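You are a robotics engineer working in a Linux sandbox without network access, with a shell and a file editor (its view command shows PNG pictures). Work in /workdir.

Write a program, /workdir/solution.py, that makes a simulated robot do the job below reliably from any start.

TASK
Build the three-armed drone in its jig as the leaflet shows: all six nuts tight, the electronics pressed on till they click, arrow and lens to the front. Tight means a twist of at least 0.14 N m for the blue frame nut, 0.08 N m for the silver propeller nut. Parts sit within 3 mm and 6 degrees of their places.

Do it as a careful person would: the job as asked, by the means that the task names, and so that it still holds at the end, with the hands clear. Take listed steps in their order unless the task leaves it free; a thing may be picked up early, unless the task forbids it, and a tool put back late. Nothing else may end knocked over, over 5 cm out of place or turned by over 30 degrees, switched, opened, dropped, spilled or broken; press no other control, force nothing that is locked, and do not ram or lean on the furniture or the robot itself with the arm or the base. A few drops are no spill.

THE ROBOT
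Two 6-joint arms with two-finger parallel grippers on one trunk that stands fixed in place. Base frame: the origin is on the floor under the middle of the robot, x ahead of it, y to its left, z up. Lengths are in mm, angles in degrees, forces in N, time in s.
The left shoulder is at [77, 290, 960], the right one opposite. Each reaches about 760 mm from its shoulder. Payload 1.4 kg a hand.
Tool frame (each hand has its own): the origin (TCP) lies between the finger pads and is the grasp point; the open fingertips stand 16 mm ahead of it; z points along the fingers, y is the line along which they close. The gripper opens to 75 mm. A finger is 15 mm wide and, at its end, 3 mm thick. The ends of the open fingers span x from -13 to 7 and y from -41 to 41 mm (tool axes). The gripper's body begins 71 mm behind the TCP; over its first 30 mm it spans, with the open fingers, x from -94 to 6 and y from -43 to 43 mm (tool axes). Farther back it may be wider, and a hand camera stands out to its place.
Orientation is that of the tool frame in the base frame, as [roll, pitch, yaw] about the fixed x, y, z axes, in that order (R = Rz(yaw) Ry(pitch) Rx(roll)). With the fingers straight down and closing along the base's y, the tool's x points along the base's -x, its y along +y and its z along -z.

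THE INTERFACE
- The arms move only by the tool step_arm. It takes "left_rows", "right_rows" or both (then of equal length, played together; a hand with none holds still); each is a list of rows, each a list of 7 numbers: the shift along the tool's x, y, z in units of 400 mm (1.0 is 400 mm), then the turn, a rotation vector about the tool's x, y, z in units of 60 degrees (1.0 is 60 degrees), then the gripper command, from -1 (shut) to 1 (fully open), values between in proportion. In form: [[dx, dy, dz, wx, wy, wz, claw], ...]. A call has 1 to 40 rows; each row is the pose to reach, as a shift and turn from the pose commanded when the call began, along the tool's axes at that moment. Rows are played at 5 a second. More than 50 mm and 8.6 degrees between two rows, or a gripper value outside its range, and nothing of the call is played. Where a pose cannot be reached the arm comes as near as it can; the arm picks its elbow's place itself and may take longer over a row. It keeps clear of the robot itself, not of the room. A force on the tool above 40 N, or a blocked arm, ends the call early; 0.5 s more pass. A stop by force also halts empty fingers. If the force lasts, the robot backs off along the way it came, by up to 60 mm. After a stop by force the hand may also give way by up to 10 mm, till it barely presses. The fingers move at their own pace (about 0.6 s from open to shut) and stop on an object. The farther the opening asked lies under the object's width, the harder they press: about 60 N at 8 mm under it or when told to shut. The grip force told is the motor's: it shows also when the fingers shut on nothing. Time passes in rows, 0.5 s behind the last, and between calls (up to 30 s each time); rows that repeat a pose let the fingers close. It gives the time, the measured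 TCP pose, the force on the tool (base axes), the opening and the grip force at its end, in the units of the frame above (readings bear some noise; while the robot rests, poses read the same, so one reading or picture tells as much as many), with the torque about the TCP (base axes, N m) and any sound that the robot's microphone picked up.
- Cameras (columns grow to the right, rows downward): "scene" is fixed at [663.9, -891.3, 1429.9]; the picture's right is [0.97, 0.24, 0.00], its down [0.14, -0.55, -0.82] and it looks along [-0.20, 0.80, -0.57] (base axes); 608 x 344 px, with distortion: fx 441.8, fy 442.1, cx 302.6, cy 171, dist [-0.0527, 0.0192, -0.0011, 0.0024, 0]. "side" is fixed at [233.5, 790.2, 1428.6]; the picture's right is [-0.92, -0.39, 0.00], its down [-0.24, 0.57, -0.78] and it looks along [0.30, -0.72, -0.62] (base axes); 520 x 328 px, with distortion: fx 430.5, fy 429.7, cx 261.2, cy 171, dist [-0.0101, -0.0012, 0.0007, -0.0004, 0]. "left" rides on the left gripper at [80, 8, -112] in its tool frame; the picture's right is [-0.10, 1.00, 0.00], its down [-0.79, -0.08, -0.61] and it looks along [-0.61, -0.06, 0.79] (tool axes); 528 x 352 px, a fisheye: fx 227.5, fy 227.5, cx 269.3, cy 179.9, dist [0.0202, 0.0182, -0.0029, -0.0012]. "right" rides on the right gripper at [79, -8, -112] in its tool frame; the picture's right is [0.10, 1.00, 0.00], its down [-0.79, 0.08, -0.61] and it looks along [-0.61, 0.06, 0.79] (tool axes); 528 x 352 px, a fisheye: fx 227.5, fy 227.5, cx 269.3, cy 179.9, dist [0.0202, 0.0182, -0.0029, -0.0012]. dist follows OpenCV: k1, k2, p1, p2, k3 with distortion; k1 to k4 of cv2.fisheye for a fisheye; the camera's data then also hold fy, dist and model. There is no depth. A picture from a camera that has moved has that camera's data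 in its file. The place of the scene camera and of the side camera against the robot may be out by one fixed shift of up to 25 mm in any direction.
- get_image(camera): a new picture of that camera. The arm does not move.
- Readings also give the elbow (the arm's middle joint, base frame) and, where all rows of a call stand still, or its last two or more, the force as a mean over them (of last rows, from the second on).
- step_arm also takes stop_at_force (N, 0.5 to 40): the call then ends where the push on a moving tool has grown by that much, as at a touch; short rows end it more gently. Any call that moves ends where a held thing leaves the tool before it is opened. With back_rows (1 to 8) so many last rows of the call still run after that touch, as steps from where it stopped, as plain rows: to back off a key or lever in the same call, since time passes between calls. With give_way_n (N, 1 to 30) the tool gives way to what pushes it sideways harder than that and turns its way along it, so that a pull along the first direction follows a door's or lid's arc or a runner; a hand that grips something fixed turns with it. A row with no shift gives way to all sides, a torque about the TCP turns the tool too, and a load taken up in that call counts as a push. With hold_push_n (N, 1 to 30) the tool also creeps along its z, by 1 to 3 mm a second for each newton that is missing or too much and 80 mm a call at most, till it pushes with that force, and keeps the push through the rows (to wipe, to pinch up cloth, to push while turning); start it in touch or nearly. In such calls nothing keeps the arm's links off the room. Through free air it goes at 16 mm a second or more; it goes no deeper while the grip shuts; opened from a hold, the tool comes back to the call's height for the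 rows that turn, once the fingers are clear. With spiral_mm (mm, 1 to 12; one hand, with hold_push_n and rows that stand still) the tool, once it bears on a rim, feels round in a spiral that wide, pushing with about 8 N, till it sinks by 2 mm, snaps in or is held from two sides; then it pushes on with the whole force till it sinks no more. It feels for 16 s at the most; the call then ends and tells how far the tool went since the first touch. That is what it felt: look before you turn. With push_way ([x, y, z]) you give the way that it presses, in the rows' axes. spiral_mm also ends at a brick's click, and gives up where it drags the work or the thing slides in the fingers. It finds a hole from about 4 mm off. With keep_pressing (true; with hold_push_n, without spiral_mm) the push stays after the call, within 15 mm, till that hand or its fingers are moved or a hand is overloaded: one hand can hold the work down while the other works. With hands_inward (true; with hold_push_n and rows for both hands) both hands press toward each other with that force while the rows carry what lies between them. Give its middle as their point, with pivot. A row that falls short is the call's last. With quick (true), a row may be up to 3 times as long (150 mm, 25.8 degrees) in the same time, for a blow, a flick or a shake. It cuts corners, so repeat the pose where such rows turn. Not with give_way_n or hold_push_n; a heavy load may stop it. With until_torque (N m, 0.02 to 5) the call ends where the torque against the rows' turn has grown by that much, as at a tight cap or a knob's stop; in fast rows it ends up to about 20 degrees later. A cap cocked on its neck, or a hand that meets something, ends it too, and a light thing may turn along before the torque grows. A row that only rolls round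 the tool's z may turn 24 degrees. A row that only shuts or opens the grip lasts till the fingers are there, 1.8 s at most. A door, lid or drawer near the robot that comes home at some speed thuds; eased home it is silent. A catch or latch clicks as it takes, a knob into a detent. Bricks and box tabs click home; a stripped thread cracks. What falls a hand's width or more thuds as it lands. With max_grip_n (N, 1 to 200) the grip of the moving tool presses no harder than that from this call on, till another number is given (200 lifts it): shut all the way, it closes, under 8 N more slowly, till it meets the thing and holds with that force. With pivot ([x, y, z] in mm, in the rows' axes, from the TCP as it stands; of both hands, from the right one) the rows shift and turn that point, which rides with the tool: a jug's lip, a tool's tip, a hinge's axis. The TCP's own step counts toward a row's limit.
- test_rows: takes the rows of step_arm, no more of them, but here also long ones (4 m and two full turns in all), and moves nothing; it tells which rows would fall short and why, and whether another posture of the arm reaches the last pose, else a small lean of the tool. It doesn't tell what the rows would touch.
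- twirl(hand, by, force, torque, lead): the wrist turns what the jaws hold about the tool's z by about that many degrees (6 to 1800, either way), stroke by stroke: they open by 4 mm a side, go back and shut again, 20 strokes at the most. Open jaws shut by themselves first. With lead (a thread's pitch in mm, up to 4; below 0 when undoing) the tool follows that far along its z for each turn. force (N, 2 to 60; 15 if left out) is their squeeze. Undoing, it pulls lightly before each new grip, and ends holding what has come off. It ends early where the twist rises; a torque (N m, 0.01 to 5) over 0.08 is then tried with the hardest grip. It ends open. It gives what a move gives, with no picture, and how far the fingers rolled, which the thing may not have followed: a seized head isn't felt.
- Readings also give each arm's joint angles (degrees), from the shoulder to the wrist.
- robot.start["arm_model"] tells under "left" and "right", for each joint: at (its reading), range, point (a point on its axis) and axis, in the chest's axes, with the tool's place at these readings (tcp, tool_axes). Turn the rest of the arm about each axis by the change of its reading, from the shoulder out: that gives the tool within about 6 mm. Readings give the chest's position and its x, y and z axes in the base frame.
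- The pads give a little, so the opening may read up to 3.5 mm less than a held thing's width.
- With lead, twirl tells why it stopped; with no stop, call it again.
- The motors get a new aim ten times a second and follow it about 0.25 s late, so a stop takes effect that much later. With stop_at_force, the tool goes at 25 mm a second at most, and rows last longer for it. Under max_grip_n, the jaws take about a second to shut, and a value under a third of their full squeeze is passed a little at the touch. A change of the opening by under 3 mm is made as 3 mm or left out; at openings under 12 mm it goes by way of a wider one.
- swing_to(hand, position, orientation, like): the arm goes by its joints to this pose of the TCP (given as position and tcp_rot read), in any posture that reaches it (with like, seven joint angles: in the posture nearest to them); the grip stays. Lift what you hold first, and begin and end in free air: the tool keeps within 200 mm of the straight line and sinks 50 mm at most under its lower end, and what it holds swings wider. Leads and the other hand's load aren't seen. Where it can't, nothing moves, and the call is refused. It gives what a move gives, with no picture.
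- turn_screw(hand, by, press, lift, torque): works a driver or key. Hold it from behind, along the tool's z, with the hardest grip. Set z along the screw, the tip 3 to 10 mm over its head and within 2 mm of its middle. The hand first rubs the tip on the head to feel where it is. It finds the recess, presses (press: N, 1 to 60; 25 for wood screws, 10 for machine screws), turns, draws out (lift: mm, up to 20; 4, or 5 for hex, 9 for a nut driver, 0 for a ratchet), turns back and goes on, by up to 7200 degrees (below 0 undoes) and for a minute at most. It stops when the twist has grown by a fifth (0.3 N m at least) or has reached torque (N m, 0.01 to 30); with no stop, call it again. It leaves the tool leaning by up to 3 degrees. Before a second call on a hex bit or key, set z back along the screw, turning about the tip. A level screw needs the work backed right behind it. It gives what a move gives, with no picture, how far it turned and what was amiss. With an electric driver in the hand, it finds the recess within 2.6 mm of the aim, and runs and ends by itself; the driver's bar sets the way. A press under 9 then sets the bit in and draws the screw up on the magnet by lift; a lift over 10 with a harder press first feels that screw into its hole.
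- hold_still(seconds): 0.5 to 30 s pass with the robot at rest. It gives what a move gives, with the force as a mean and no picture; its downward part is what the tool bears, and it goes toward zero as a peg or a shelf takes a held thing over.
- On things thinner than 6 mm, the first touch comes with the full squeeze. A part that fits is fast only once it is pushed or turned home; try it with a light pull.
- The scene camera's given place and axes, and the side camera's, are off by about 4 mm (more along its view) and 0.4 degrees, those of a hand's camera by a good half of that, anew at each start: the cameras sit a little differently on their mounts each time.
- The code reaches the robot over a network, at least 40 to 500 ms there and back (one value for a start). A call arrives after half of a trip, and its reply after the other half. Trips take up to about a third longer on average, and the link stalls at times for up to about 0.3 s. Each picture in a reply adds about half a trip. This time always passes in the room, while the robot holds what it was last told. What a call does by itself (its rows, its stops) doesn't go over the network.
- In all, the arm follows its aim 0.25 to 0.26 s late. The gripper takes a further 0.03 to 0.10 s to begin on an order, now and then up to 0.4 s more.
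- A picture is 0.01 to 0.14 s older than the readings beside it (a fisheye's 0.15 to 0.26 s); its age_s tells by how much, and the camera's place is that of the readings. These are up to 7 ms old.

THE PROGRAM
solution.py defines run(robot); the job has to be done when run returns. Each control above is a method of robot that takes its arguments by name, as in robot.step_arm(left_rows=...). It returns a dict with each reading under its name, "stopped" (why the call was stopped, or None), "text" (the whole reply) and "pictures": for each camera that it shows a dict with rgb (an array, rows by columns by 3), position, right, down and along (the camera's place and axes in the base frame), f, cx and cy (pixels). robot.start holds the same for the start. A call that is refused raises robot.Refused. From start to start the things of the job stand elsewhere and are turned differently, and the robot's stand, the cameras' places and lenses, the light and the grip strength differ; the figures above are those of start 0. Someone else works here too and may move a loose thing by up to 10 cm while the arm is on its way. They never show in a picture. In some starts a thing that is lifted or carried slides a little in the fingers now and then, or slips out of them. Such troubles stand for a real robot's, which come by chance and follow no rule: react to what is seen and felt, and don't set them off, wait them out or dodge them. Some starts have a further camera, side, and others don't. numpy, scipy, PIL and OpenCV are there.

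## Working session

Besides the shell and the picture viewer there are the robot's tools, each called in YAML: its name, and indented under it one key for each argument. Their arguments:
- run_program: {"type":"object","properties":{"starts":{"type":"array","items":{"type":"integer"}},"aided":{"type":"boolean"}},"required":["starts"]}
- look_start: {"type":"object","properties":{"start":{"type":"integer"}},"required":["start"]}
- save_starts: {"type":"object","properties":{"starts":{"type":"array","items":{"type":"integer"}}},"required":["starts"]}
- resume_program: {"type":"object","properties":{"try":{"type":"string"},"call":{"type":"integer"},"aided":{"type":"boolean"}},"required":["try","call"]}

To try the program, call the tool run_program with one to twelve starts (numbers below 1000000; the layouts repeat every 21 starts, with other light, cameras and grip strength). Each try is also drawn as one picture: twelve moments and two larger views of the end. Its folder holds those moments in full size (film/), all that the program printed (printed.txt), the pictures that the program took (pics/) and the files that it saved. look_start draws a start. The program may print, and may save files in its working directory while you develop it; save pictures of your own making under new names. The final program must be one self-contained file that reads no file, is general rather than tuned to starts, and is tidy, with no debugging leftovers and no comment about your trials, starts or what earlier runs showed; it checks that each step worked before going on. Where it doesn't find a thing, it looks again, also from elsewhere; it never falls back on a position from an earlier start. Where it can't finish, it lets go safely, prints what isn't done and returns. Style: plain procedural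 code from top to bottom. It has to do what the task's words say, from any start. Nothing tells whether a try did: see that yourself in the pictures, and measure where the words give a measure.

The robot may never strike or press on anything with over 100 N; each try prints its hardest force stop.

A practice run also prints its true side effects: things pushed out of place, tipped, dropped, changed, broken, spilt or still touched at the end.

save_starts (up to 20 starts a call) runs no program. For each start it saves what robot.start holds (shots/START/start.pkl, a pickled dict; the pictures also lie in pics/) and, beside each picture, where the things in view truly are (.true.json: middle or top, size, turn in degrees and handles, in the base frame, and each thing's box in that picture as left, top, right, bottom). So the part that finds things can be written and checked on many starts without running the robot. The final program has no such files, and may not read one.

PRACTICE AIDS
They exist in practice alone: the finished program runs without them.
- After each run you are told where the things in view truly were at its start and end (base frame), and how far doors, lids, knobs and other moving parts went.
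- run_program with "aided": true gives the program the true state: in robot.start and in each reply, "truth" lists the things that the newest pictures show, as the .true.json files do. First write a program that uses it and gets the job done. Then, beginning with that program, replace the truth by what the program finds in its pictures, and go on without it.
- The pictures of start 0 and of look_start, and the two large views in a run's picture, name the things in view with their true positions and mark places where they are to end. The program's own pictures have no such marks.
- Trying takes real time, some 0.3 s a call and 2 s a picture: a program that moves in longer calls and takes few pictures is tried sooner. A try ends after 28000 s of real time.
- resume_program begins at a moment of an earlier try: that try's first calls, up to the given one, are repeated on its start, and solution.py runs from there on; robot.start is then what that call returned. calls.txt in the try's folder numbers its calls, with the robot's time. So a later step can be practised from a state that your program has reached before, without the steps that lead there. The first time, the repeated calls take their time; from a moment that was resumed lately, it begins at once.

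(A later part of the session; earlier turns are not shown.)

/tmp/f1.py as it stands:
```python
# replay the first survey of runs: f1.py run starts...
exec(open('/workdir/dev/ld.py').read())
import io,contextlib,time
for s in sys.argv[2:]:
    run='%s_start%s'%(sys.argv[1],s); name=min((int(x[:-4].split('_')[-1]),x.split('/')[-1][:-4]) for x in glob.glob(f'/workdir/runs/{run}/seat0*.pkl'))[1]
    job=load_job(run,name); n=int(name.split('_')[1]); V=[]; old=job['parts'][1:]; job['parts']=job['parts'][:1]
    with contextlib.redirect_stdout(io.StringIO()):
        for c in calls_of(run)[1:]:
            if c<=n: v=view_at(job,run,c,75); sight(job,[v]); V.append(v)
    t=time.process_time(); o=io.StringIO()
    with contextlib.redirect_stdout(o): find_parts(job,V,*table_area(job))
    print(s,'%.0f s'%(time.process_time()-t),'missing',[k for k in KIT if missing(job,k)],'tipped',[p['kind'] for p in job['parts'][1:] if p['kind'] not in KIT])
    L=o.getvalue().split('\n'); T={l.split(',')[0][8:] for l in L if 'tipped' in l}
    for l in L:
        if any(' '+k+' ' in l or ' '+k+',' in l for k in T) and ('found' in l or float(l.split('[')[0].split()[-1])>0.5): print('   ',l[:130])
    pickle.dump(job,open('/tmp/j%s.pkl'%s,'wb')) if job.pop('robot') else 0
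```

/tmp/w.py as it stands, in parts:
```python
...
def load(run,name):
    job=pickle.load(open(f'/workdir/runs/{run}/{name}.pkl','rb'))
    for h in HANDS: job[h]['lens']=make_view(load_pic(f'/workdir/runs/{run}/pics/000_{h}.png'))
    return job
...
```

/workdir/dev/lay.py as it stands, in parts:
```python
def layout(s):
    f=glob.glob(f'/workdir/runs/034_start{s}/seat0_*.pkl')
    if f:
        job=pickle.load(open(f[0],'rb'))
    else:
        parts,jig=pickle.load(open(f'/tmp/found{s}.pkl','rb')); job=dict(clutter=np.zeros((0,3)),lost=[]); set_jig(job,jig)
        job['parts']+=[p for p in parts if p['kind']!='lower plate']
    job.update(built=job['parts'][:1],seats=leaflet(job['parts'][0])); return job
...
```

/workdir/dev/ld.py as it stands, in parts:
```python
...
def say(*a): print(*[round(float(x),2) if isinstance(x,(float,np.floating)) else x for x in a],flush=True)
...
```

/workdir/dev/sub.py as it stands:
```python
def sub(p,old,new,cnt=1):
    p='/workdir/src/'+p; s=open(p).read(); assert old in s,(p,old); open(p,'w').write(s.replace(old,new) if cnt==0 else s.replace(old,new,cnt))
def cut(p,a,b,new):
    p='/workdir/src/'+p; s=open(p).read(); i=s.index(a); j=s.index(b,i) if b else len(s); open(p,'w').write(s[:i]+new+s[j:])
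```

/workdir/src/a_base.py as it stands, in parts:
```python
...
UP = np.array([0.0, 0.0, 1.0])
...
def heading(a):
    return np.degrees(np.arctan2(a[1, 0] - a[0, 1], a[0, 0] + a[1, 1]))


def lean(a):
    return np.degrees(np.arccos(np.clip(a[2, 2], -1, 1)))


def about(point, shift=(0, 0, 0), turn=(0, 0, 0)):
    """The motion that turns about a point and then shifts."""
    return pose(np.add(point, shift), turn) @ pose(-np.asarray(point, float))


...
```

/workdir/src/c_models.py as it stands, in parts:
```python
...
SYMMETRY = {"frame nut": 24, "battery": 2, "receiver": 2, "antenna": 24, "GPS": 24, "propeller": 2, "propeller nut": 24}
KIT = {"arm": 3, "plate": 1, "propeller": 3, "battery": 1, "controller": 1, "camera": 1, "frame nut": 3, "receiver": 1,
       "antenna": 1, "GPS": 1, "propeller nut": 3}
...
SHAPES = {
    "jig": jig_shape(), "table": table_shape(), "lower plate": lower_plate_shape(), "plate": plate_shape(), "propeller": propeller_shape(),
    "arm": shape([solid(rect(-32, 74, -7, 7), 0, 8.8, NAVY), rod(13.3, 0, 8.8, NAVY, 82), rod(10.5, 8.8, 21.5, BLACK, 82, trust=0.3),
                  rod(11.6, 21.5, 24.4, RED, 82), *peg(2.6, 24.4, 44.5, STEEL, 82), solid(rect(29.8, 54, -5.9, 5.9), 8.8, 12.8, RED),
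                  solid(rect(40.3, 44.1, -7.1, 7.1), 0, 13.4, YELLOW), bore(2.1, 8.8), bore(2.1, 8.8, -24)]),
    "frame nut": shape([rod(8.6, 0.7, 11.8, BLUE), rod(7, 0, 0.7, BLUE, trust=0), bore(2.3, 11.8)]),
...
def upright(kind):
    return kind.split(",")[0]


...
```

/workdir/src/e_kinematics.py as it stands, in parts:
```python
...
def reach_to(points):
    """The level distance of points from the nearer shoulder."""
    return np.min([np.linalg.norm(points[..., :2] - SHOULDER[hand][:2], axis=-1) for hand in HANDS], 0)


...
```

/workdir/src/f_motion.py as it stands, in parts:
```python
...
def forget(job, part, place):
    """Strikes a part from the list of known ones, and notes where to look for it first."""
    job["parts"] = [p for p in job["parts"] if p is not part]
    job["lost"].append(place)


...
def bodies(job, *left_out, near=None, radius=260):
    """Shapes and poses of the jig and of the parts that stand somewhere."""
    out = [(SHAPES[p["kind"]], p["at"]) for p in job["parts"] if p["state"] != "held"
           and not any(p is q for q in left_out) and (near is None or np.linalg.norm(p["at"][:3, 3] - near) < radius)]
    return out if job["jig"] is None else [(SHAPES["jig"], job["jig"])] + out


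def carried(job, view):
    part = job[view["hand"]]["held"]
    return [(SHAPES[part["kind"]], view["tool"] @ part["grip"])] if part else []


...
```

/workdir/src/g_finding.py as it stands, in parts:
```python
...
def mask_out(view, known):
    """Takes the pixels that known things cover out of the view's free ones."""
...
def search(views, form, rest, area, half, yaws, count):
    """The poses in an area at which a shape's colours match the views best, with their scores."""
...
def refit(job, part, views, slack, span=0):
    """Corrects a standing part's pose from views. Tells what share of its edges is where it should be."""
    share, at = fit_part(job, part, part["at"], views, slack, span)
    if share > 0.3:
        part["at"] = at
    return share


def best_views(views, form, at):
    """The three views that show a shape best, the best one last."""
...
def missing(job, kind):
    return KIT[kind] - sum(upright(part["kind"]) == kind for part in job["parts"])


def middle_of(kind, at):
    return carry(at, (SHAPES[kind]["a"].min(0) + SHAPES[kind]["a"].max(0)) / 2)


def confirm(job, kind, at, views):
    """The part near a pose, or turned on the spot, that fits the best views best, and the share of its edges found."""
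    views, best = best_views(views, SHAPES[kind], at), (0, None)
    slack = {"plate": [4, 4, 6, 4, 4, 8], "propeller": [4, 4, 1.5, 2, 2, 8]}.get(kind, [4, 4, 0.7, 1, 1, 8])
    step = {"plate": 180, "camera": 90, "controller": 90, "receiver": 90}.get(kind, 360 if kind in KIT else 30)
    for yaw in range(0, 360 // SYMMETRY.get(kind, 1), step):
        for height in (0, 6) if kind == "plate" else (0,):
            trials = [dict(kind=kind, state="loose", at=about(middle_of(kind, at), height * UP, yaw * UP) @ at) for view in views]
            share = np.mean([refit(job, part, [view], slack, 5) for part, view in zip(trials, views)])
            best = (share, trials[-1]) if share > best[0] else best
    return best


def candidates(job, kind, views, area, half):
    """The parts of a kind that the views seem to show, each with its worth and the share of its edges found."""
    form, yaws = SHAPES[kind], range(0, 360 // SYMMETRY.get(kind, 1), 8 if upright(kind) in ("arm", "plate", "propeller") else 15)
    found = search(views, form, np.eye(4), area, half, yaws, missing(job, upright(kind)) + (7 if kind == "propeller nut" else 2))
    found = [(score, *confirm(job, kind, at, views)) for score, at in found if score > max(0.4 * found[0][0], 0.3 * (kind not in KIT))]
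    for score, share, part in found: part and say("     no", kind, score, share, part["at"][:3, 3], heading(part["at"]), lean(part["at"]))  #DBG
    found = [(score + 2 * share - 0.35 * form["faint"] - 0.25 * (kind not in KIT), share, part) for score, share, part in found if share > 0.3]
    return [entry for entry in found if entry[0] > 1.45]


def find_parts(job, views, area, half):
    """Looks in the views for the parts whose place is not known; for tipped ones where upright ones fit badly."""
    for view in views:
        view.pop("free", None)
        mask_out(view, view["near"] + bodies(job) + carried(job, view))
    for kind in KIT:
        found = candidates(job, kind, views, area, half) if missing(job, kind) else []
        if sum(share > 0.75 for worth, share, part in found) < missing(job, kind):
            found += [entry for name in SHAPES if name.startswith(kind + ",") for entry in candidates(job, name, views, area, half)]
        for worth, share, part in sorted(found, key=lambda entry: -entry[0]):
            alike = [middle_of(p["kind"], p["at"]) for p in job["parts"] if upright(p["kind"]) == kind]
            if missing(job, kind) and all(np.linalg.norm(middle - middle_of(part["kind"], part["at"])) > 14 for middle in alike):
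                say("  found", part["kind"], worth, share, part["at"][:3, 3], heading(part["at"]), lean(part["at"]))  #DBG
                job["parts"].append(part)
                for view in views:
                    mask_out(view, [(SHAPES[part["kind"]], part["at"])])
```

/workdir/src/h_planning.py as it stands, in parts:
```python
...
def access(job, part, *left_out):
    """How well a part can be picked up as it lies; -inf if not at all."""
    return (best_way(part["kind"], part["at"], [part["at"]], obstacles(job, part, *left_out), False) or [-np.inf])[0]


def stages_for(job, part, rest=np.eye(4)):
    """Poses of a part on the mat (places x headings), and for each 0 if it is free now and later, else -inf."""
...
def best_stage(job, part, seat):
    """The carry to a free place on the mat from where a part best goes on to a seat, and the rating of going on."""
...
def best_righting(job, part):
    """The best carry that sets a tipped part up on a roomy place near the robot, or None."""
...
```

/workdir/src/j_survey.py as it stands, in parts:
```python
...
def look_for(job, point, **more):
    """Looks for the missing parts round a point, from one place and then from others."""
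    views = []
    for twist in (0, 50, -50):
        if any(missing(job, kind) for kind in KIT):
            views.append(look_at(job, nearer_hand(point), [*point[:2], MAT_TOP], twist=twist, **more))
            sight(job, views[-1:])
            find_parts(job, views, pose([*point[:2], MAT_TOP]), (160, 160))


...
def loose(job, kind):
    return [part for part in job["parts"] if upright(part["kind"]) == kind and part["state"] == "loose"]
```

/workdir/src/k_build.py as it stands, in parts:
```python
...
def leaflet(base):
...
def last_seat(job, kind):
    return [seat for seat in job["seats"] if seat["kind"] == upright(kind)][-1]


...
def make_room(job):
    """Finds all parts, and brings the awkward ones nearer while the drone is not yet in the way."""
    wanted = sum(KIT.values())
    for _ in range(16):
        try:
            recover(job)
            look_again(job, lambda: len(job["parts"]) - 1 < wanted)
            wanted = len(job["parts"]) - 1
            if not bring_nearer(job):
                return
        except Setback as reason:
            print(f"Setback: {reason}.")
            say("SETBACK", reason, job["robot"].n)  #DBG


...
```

View /tmp/o.png

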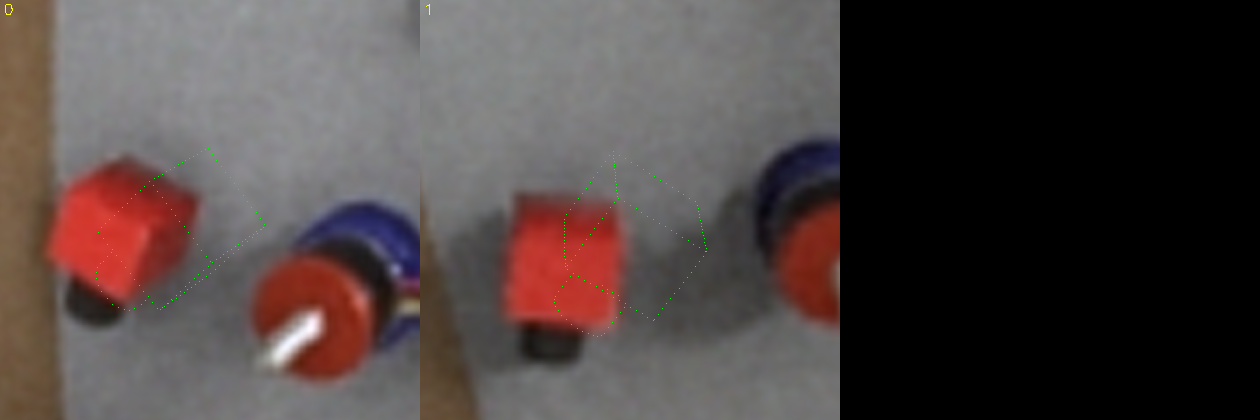

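```bash
cd /workdir && python - <<'E'
exec(open('dev/sub.py').read())
cut('g_finding.py','def confirm(job, kind, at, views):',None,'''def confirm(job, kind, at, views):
    """The part near a pose, or turned on the spot, that fits the best views best, with the share of its edges found."""
    views, best = best_views(views, SHAPES[kind], at), dict(share=0)
    slack = {"plate": [4, 4, 6, 4, 4, 8], "propeller": [4, 4, 1.5, 2, 2, 8]}.get(kind, [4, 4, 0.7, 1, 1, 8])
    for yaw in range(0, 360 // SYMMETRY.get(kind, 1), 180 if upright(kind) in LONG else 30):
        for height in (0, 6) if kind == "plate" else (0,):
            trials = [dict(kind=kind, state="loose", at=about(middle_of(kind, at), height * UP, yaw * UP) @ at) for view in views]
            share = np.mean([refit(job, part, [view], slack, 7) for part, view in zip(trials, views)])
            best = dict(trials[-1], share=share) if share > best["share"] else best
    return best


def candidates(job, kind, views, area, half):
    """The parts of a kind that the views seem to show, each with the score of its colours."""
    yaws = range(0, 360 // SYMMETRY.get(kind, 1), 8 if upright(kind) in LONG else 15)
    found = search(views, SHAPES[kind], np.eye(4), area, half, yaws, missing(job, upright(kind)) + (7 if kind == "propeller nut" else 2))
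    found = [(score, confirm(job, kind, at, views)) for score, at in found if score > max(0.5 * found[0][0], 0.3 * (kind not in KIT))]
    return [(score, part) for score, part in found if part["share"] > 0.3]


def doubtful(part):
    return part["kind"] not in KIT or part["share"] < 0.7 - 0.1 * SHAPES[part["kind"]]["faint"]


def find_parts(job, views, area, half):
    """Looks in the views for the parts whose place is not known; for tipped ones where upright ones fit badly."""
    for view in views:
        view.pop("free", None)
        mask_out(view, view["near"] + bodies(job) + carried(job, view))
    for kind in KIT:
        found = candidates(job, kind, views, area, half) if missing(job, kind) else []
        if sum(part["share"] > 0.78 for score, part in found) < missing(job, kind):
            tipped = [entry for name in SHAPES if name.startswith(kind + ",") for entry in candidates(job, name, views, area, half)]
            found += [(score - 0.25, part) for score, part in tipped] + [
                (score, confirm(job, kind, part["at"], views)) for score, part in sorted(tipped, key=lambda entry: -entry[0])[:KIT[kind]]]
        for score, part in sorted(found, key=lambda entry: -entry[0] - 3 * entry[1]["share"]):
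            if part["share"] > 0.3: say("     no", part["kind"], score, part["share"], part["at"][:3, 3], heading(part["at"]), lean(part["at"]))  #DBG
            alike = [middle_of(p["kind"], p["at"]) for p in job["parts"] if upright(p["kind"]) == kind]
            if missing(job, kind) and part["share"] > max(0.3, 0.725 + 0.175 * SHAPES[kind]["faint"] - score / 2) \\
                    and all(np.linalg.norm(middle - middle_of(part["kind"], part["at"])) > 14 for middle in alike):
                say("  found", part["kind"], score, part["share"], part["at"][:3, 3], heading(part["at"]), lean(part["at"]))  #DBG
                job["parts"].append(part)
                for view in views:
                    mask_out(view, [(SHAPES[part["kind"]], part["at"])])
''')
sub('c_models.py','STUDS = ','LONG = ("arm", "plate", "propeller")\nSTUDS = ')
sub('j_survey.py','''    """Looks for the missing parts round a point, from one place and then from others."""
    views = []
    for twist in (0, 50, -50):
''','''    """Looks for the missing parts round a point, from one place and, while they are missing or doubtful, from others."""
    views, known = [], len(job["parts"])
    for twist in (0, 50, -50):
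        job["parts"][known:] = [part for part in job["parts"][known:] if not doubtful(part)]
''')
sub('k_build.py','''    wanted = sum(KIT.values())
''','''    wanted = sum(KIT.values())
    for part in filter(doubtful, job["parts"][1:]):
        forget(job, part, part["at"][:3, 3])
''')
E
./mk.sh; (python /tmp/f1.py 037 4 13 3 5 9 2>&1 | cut -c1-200 > /tmp/o1.txt & python /tmp/f1.py 037 11 15 16 17 18 19 2>&1 | cut -c1-200 >/tmp/o2.txt; wait; cat /tmp/o1.txt /tmp/o2.txt); python - <<'E'
exec(open('/workdir/dev/ld.py').read())
for s in (3,4,5,9,11,13,15,16,17,18,19):
    j=pickle.load(open('/tmp/j%d.pkl'%s,'rb')); print(s,[(p['kind'],round(p['share'],2)) for p in j['parts'][1:] if doubtful(p)])
E
```

```text
4 12 s missing [] tipped ['GPS, tipped by (0, 54, 0)']
         no GPS, tipped by (0, 54, 0) 0.43 0.78 [715.46 -78.62 742.15] -150.39 0.04
      found GPS, tipped by (0, 54, 0) 0.43 0.78 [715.46 -78.62 742.15] -150.39 0.04
         no GPS, tipped by (0, 90, 0) 0.36 0.7 [711.46 -79.6  742.12] -7.36 0.06
         no GPS 0.65 0.59 [712.89 -80.82 742.  ] 1.45 0.07
         no GPS 0.71 0.57 [713.24 -80.8  741.68] 123.93 0.23
         no GPS, tipped by (0, 180, 0) 0.46 0.59 [719.15 -77.78 741.98] 121.9 0.16
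13 8 s missing [] tipped []
3 21 s missing [] tipped []
         no battery 0.72 0.71 [669.7  126.51 741.32] 122.45 1.21
      found battery 0.72 0.71 [669.7  126.51 741.32] 122.45 1.21
         no battery 0.52 0.71 [669.35 126.56 741.58] 122.88 1.29
         no controller 0.6 0.77 [689.22  -1.53 742.28] -74.34 1.24
      found controller 0.6 0.77 [689.22  -1.53 742.28] -74.34 1.24
         no controller, tipped by (0, 180, 0) 0.3 0.73 [689.01  -1.35 742.29] -74.47 1.03
         no camera 0.77 0.78 [593.15 149.24 741.65] 4.41 1.22
      found camera 0.77 0.78 [593.15 149.24 741.65] 4.41 1.22
         no camera 0.69 0.75 [593.02 149.37 741.72] 4.17 0.65
         no camera, tipped by (0, 180, 0) 0.52 0.69 [597.29 149.83 742.09] 2.49 0.83
         no camera, tipped by (90, 0, 0) 0.51 0.58 [591.12 149.54 742.01] -3.61 0.14
         no camera, tipped by (0, -42, 0) 0.51 0.56 [594.78 150.   742.11] 178.48 0.22
         no camera, tipped by (-90, 0, 0) 0.5 0.54 [596.16 146.6  742.17] 136.76 0.14
         no frame nut 0.89 0.86 [414.66 133.99 742.11] -1.93 0.32
      found frame nut 0.89 0.86 [414.66 133.99 742.11] -1.93 0.32
         no frame nut 0.94 0.81 [346.25  18.84 742.  ] -1.34 0.11
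      found frame nut 0.94 0.81 [346.25  18.84 742.  ] -1.34 0.11
         no frame nut 0.76 0.83 [414.67 133.94 742.21] -1.45 0.31
         no frame nut 0.78 0.81 [346.27  19.   741.97] -117.29 0.15
         no frame nut 0.76 0.75 [343.05  55.91 742.12] -0.94 0.41
      found frame nut 0.76 0.75 [343.05  55.91 742.12] -0.94 0.41
         no frame nut 0.57 0.78 [343.09  56.1  742.02] -113.87 0.25
         no frame nut, tipped by (0, 90, 0) 0.53 0.6 [346.55  18.38 742.  ] -117.15 0.03
         no frame nut, tipped by (0, 90, 0) 0.51 0.59 [414.5  132.78 742.06] 1.68 0.02
         no frame nut, tipped by (0, 90, 0) 0.32 0.6 [342.73  54.95 742.04] -115.11 0.18
5 10 s missing [] tipped []
         no frame nut 0.91 0.92 [372.11 152.65 742.  ] -2.9 0.3
      found frame nut 0.91 0.92 [372.11 152.65 742.  ] -2.9 0.3
         no frame nut 0.65 0.92 [372.11 152.61 742.01] -114.82 0.31
         no frame nut 0.79 0.86 [359.24  51.54 742.34] -0.39 0.71
      found frame nut 0.79 0.86 [359.24  51.54 742.34] -0.39 0.71
         no frame nut 0.6 0.85 [359.23  51.39 742.44] 90.84 0.7
         no frame nut 0.54 0.73 [330.98  96.15 742.1 ] 0.04 0.12
      found frame nut 0.54 0.73 [330.98  96.15 742.1 ] 0.04 0.12
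         no frame nut 0.4 0.72 [330.86  96.12 742.38] 111.37 0.19
         no frame nut, tipped by (0, 90, 0) 0.35 0.64 [359.11  49.19 741.94] 91.02 0.07
         no frame nut, tipped by (0, 90, 0) 0.4 0.62 [371.48 151.69 742.01] -115.93 0.03
         no frame nut, tipped by (0, 90, 0) 0.15 0.59 [330.62  93.51 742.27] 111.6 0.05
9 11 s missing [] tipped []
         no arm 0.66 0.87 [ 408.62 -252.09  742.69] -97.22 0.69
      found arm 0.66 0.87 [ 408.62 -252.09  742.69] -97.22 0.69
         no arm 0.54 0.89 [ 468.18 -243.57  741.15] -76.11 1.18
      found arm 0.54 0.89 [ 468.18 -243.57  741.15] -76.11 1.18
         no arm 0.59 0.74 [ 334.05 -210.95  742.73] -98.16 0.76
      found arm 0.59 0.74 [ 334.05 -210.95  742.73] -98.16 0.76
         no arm 0.45 0.57 [ 337.94 -211.76  742.62] -100.92 0.59
         no frame nut 0.9 0.9 [379.9  115.37 741.99] 1.39 0.34
      found frame nut 0.9 0.9 [379.9  115.37 741.99] 1.39 0.34
         no frame nut 0.72 0.92 [349.94 -23.63 742.02] -88.99 0.24
      found frame nut 0.72 0.92 [349.94 -23.63 742.02] -88.99 0.24
         no frame nut 0.94 0.84 [349.8  -23.42 742.03] -1.54 0.23
         no frame nut 0.91 0.78 [391.5   56.48 742.05] 4.14 0.15
      found frame nut 0.91 0.78 [391.5   56.48 742.05] 4.14 0.15
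         no frame nut 0.67 0.85 [379.9  115.25 741.94] -57.19 0.37
         no frame nut 0.67 0.78 [391.41  56.62 742.1 ] -120.94 0.11
         no frame nut, tipped by (0, 90, 0) 0.47 0.71 [350.11 -23.66 742.01] -89.16 0.03
         no frame nut, tipped by (0, 90, 0) 0.42 0.67 [392.21  56.28 742.07] -119.2 0.19
         no frame nut, tipped by (0, 90, 0) 0.42 0.67 [380.3  114.52 741.95] -57.97 0.01
11 9 s missing [] tipped []
         no frame nut 0.88 0.93 [427.26 107.51 742.1 ] -2.37 0.14
      found frame nut 0.88 0.93 [427.26 107.51 742.1 ] -2.37 0.14
         no frame nut 0.7 0.91 [427.19 107.48 742.14] 5.14 0.23
         no frame nut 0.86 0.86 [371.09  92.7  742.08] -0.07 0.24
      found frame nut 0.86 0.86 [371.09  92.7  742.08] -0.07 0.24
         no frame nut 0.66 0.86 [370.99  92.64 742.03] 59.88 0.23
         no frame nut 0.66 0.76 [330.   113.71 742.07] -0.86 0.23
      found frame nut 0.66 0.76 [330.   113.71 742.07] -0.86 0.23
         no frame nut 0.53 0.8 [330.81 113.2  742.1 ] -118.11 0.17
         no frame nut, tipped by (0, 90, 0) 0.41 0.7 [370.21  92.14 741.99] 57.66 0.12
         no frame nut, tipped by (0, 90, 0) 0.45 0.69 [426.87 106.18 742.07] 2.14 0.05
         no frame nut, tipped by (0, 90, 0) 0.28 0.74 [330.59 113.93 741.99] -117.99 0.04
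15 11 s missing [] tipped []
         no battery 0.6 0.73 [316.21 202.38 742.34] 172.66 0.79
      found battery 0.6 0.73 [316.21 202.38 742.34] 172.66 0.79
         no battery 0.55 0.74 [316.23 202.37 742.4 ] -7.34 0.89
         no battery 0.6 0.69 [316.21 202.27 742.17] -7.31 0.5
         no battery, tipped by (90, 0, 0) 0.17 0.59 [318.77 220.02 742.2 ] 172.33 0.58
         no battery, tipped by (90, 0, 0) 0.28 0.51 [318.58 220.01 742.04] 172.1 0.77
         no frame nut 0.86 0.87 [448.35 168.15 741.92] -0.97 0.16
      found frame nut 0.86 0.87 [448.35 168.15 741.92] -0.97 0.16
         no frame nut 0.89 0.81 [387.34  44.74 742.11] -2.04 0.37
      found frame nut 0.89 0.81 [387.34  44.74 742.11] -2.04 0.37
         no frame nut 0.64 0.86 [448.35 168.13 741.93] 0.74 0.13
         no frame nut 0.92 0.77 [337.24  18.66 742.03] 1.09 0.13
      found frame nut 0.92 0.77 [337.24  18.66 742.03] 1.09 0.13
         no frame nut 0.67 0.81 [387.37  44.77 742.13] -99.39 0.33
         no frame nut 0.73 0.78 [337.3   18.47 742.05] 94.79 0.07
         no frame nut, tipped by (0, 90, 0) 0.39 0.68 [447.86 168.13 742.01] 0.73 0.03
         no frame nut, tipped by (0, 90, 0) 0.48 0.65 [337.15  16.1  741.96] 95.74 0.1
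         no frame nut, tipped by (0, 90, 0) 0.42 0.65 [387.61  45.82 742.14] -100.93 0.17
16 12 s missing [] tipped []
         no frame nut 0.92 0.85 [345.89 -34.57 742.2 ] -1.08 0.29
      found frame nut 0.92 0.85 [345.89 -34.57 742.2 ] -1.08 0.29
         no frame nut 0.8 0.8 [340.01 178.49 742.15] 5.29 0.15
      found frame nut 0.8 0.8 [340.01 178.49 742.15] 5.29 0.15
         no frame nut 0.68 0.85 [345.87 -34.66 742.16] -156.03 0.16
         no frame nut 0.56 0.77 [339.82 178.56 742.12] -55.97 0.2
         no frame nut 0.53 0.71 [324.6  118.16 742.  ] -0.86 0.18
      found frame nut 0.53 0.71 [324.6  118.16 742.  ] -0.86 0.18
         no frame nut, tipped by (0, 90, 0) 0.43 0.7 [345.54 -33.76 742.01] -153.94 0.08
         no frame nut 0.38 0.69 [324.92 117.94 742.11] -87.67 0.12
         no frame nut, tipped by (0, 90, 0) 0.31 0.67 [340.07 179.14 741.97] -55.14 0.04
         no frame nut, tipped by (0, 90, 0) 0.13 0.62 [325.27 118.37 742.06] -89.23 0.07
         no frame nut, tipped by (0, 90, 0) 0.1 0.58 [325.09 117.97 741.9 ] -89.93 0.03
17 9 s missing [] tipped []
         no arm 0.6 0.88 [ 441.92 -117.75  742.09] -85.38 0.61
      found arm 0.6 0.88 [ 441.92 -117.75  742.09] -85.38 0.61
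         no arm 0.58 0.87 [ 545.23 -186.51  742.39] -95.62 1.07
      found arm 0.58 0.87 [ 545.23 -186.51  742.39] -95.62 1.07
         no arm 0.65 0.73 [ 379.81 -159.99  742.8 ] -97.1 0.2
      found arm 0.65 0.73 [ 379.81 -159.99  742.8 ] -97.1 0.2
18 10 s missing [] tipped []
         no frame nut 0.76 0.81 [265.4  279.88 742.31] 43.66 0.61
      found frame nut 0.76 0.81 [265.4  279.88 742.31] 43.66 0.61
         no frame nut 0.54 0.79 [265.43 279.77 742.34] 106.17 0.55
         no frame nut 0.63 0.64 [246.27 356.84 742.06] 45.95 0.33
      found frame nut 0.63 0.64 [246.27 356.84 742.06] 45.95 0.33
         no frame nut 0.55 0.65 [332.54 184.21 742.14] 47.54 0.3
      found frame nut 0.55 0.65 [332.54 184.21 742.14] 47.54 0.3
         no frame nut 0.54 0.58 [246.16 356.97 742.04] -22.18 0.36
         no frame nut, tipped by (0, 90, 0) 0.29 0.65 [266.32 277.04 741.98] 106.68 0.01
         no frame nut, tipped by (0, 90, 0) 0.21 0.65 [329.65 184.73 742.06] -155.51 0.09
19 9 s missing [] tipped []
         no propeller nut 0.73 0.86 [549.77 -91.54 742.02] 32.56 0.05
      found propeller nut 0.73 0.86 [549.77 -91.54 742.02] 32.56 0.05
         no propeller nut 0.72 0.82 [549.56 -91.77 742.03] -0.23 0.06
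         no propeller nut 0.4 0.77 [681.57  23.21 742.02] -38.09 0.07
      found propeller nut 0.4 0.77 [681.57  23.21 742.02] -38.09 0.07
         no propeller nut 0.37 0.74 [665.02 -55.35 742.26] -0.44 0.06
      found propeller nut 0.37 0.74 [665.02 -55.35 742.26] -0.44 0.06
         no propeller nut, tipped by (0, 90, 0) 0.48 0.68 [549.39 -91.99 742.02] 32.08 0.04
         no propeller nut, tipped by (0, 90, 0) 0.15 0.68 [682.6   22.27 742.17] -37.21 0.04
3 [('plate', np.float64(0.57))]
4 [('GPS, tipped by (0, 54, 0)', np.float64(0.78))]
5 [('plate', np.float64(0.69))]
9 []
11 []
13 []
15 []
16 [('plate', np.float64(0.68))]
17 []
18 [('frame nut', np.float64(0.64)), ('frame nut', np.float64(0.65))]
19 []
```

```bash
cd /workdir && cat > /tmp/t1.py <<'E'
exec(open('/workdir/dev/ld.py').read()); exec(open('/workdir/dev/lay.py').read())
import time
job=pickle.load(open('/tmp/j4.pkl','rb')); job.update(built=job['parts'][:1],seats=leaflet(job['parts'][0]))
def show(w): return None if w is None else (round(float(w[0]),1),w[3][0],w[1]['name'],w[4][:2,3].round().tolist())
p=loose(job,'GPS')[0]; t=time.process_time()
print('far GPS',round(float(access(job,p)),1),show(best_righting(job,p)),show(best_stage(job,p,last_seat(job,p['kind']))[0]),round(time.process_time()-t))
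job=layout(0)
for name in [k for k in SHAPES if ',' in k][int(sys.argv[1])::2]:
    p=loose(job,upright(name))[0]; keep=dict(p); out=[]; t=time.process_time()
    st,free=stages_for(job,dict(p,kind=name)); k=np.argmax(free.min(1)-np.abs(reach_to(st[:,0,:3,3])-400)) if free.min(1).max()==0 else np.argmax(free.max(1)-np.abs(reach_to(st[:,0,:3,3])-400))
    for j in (0,4,9,14):
        p.update(kind=name,at=st[k,j]); w=best_righting(job,p); out.append(None if w is None else round(float(w[0])))
    p.update(keep); print(name,out,round(time.process_time()-t),flush=True)
E
(timeout 500 python /tmp/t1.py 0 2>&1 | cut -c1-200 > /tmp/o1.txt & timeout 500 python /tmp/t1.py 1 2>&1 | tail -n +2 | cut -c1-200 > /tmp/o2.txt; wait; cat /tmp/o1.txt /tmp/o2.txt)
```

```text
far GPS -9.4 (-4.8, 'r', (0, 180, 54, 7.5), [314.0, -49.0]) (-4.9, 'r', (0, 180, 52, 7.5), [375.0, 0.0]) 2
arm, tipped by (96, -5, 0) [-25, None, None, -29] 2
frame nut, tipped by (0, 90, 0) [None, None, -16, -17] 12
antenna, tipped by (0, 87.5, 0) [None, 1, 1, 1] 2
GPS, tipped by (0, 90, 0) [None, None, -7, -9] 3
battery, tipped by (0, 90, 0) [None, -10, -10, -10] 3
receiver, tipped by (90, 0, 0) [None, None, None, -12] 9
controller, tipped by (0, 90, 0) [None, -7, -8, -8] 6
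controller, tipped by (90, 0, 0) [-9, None, None, -7] 8
camera, tipped by (0, -42, 0) [5, 5, 5, 5] 2
camera, tipped by (90, 0, 0) [-29, None, None, -21] 9
camera, tipped by (0, 180, 0) [None, None, -15, -16] 11
arm, tipped by (-96, -5, 0) [None, -27, -28, -36] 2
propeller nut, tipped by (0, 90, 0) [None, None, -16, -17] 11
GPS, tipped by (0, 54, 0) [4, 4, 4, 4] 2
GPS, tipped by (0, 180, 0) [None, None, -12, -13] 11
battery, tipped by (90, 0, 0) [-6, None, -25, 0] 9
controller, tipped by (0, 180, 0) [None, -11, -11, -11] 6
controller, tipped by (0, -90, 0) [-7, -9, -17, None] 6
controller, tipped by (-90, 0, 0) [-10, -8, -8, -7] 7
camera, tipped by (0, 90, 0) [None, None, -10, -12] 4
camera, tipped by (-90, 0, 0) [-21, -21, -24, -26] 12
```

```bash
cd /workdir; ls; wc -l src/*.py
```

```text
bak
dev
mk.sh
pics
runs
shots
solution.py
src
start0
    57 src/a_base.py
    79 src/b_solids.py
   122 src/c_models.py
   238 src/d_vision.py
    67 src/e_kinematics.py
   245 src/f_motion.py
   168 src/g_finding.py
   412 src/h_planning.py
   360 src/i_handling.py
   128 src/j_survey.py
   249 src/k_build.py
  2125 total
```

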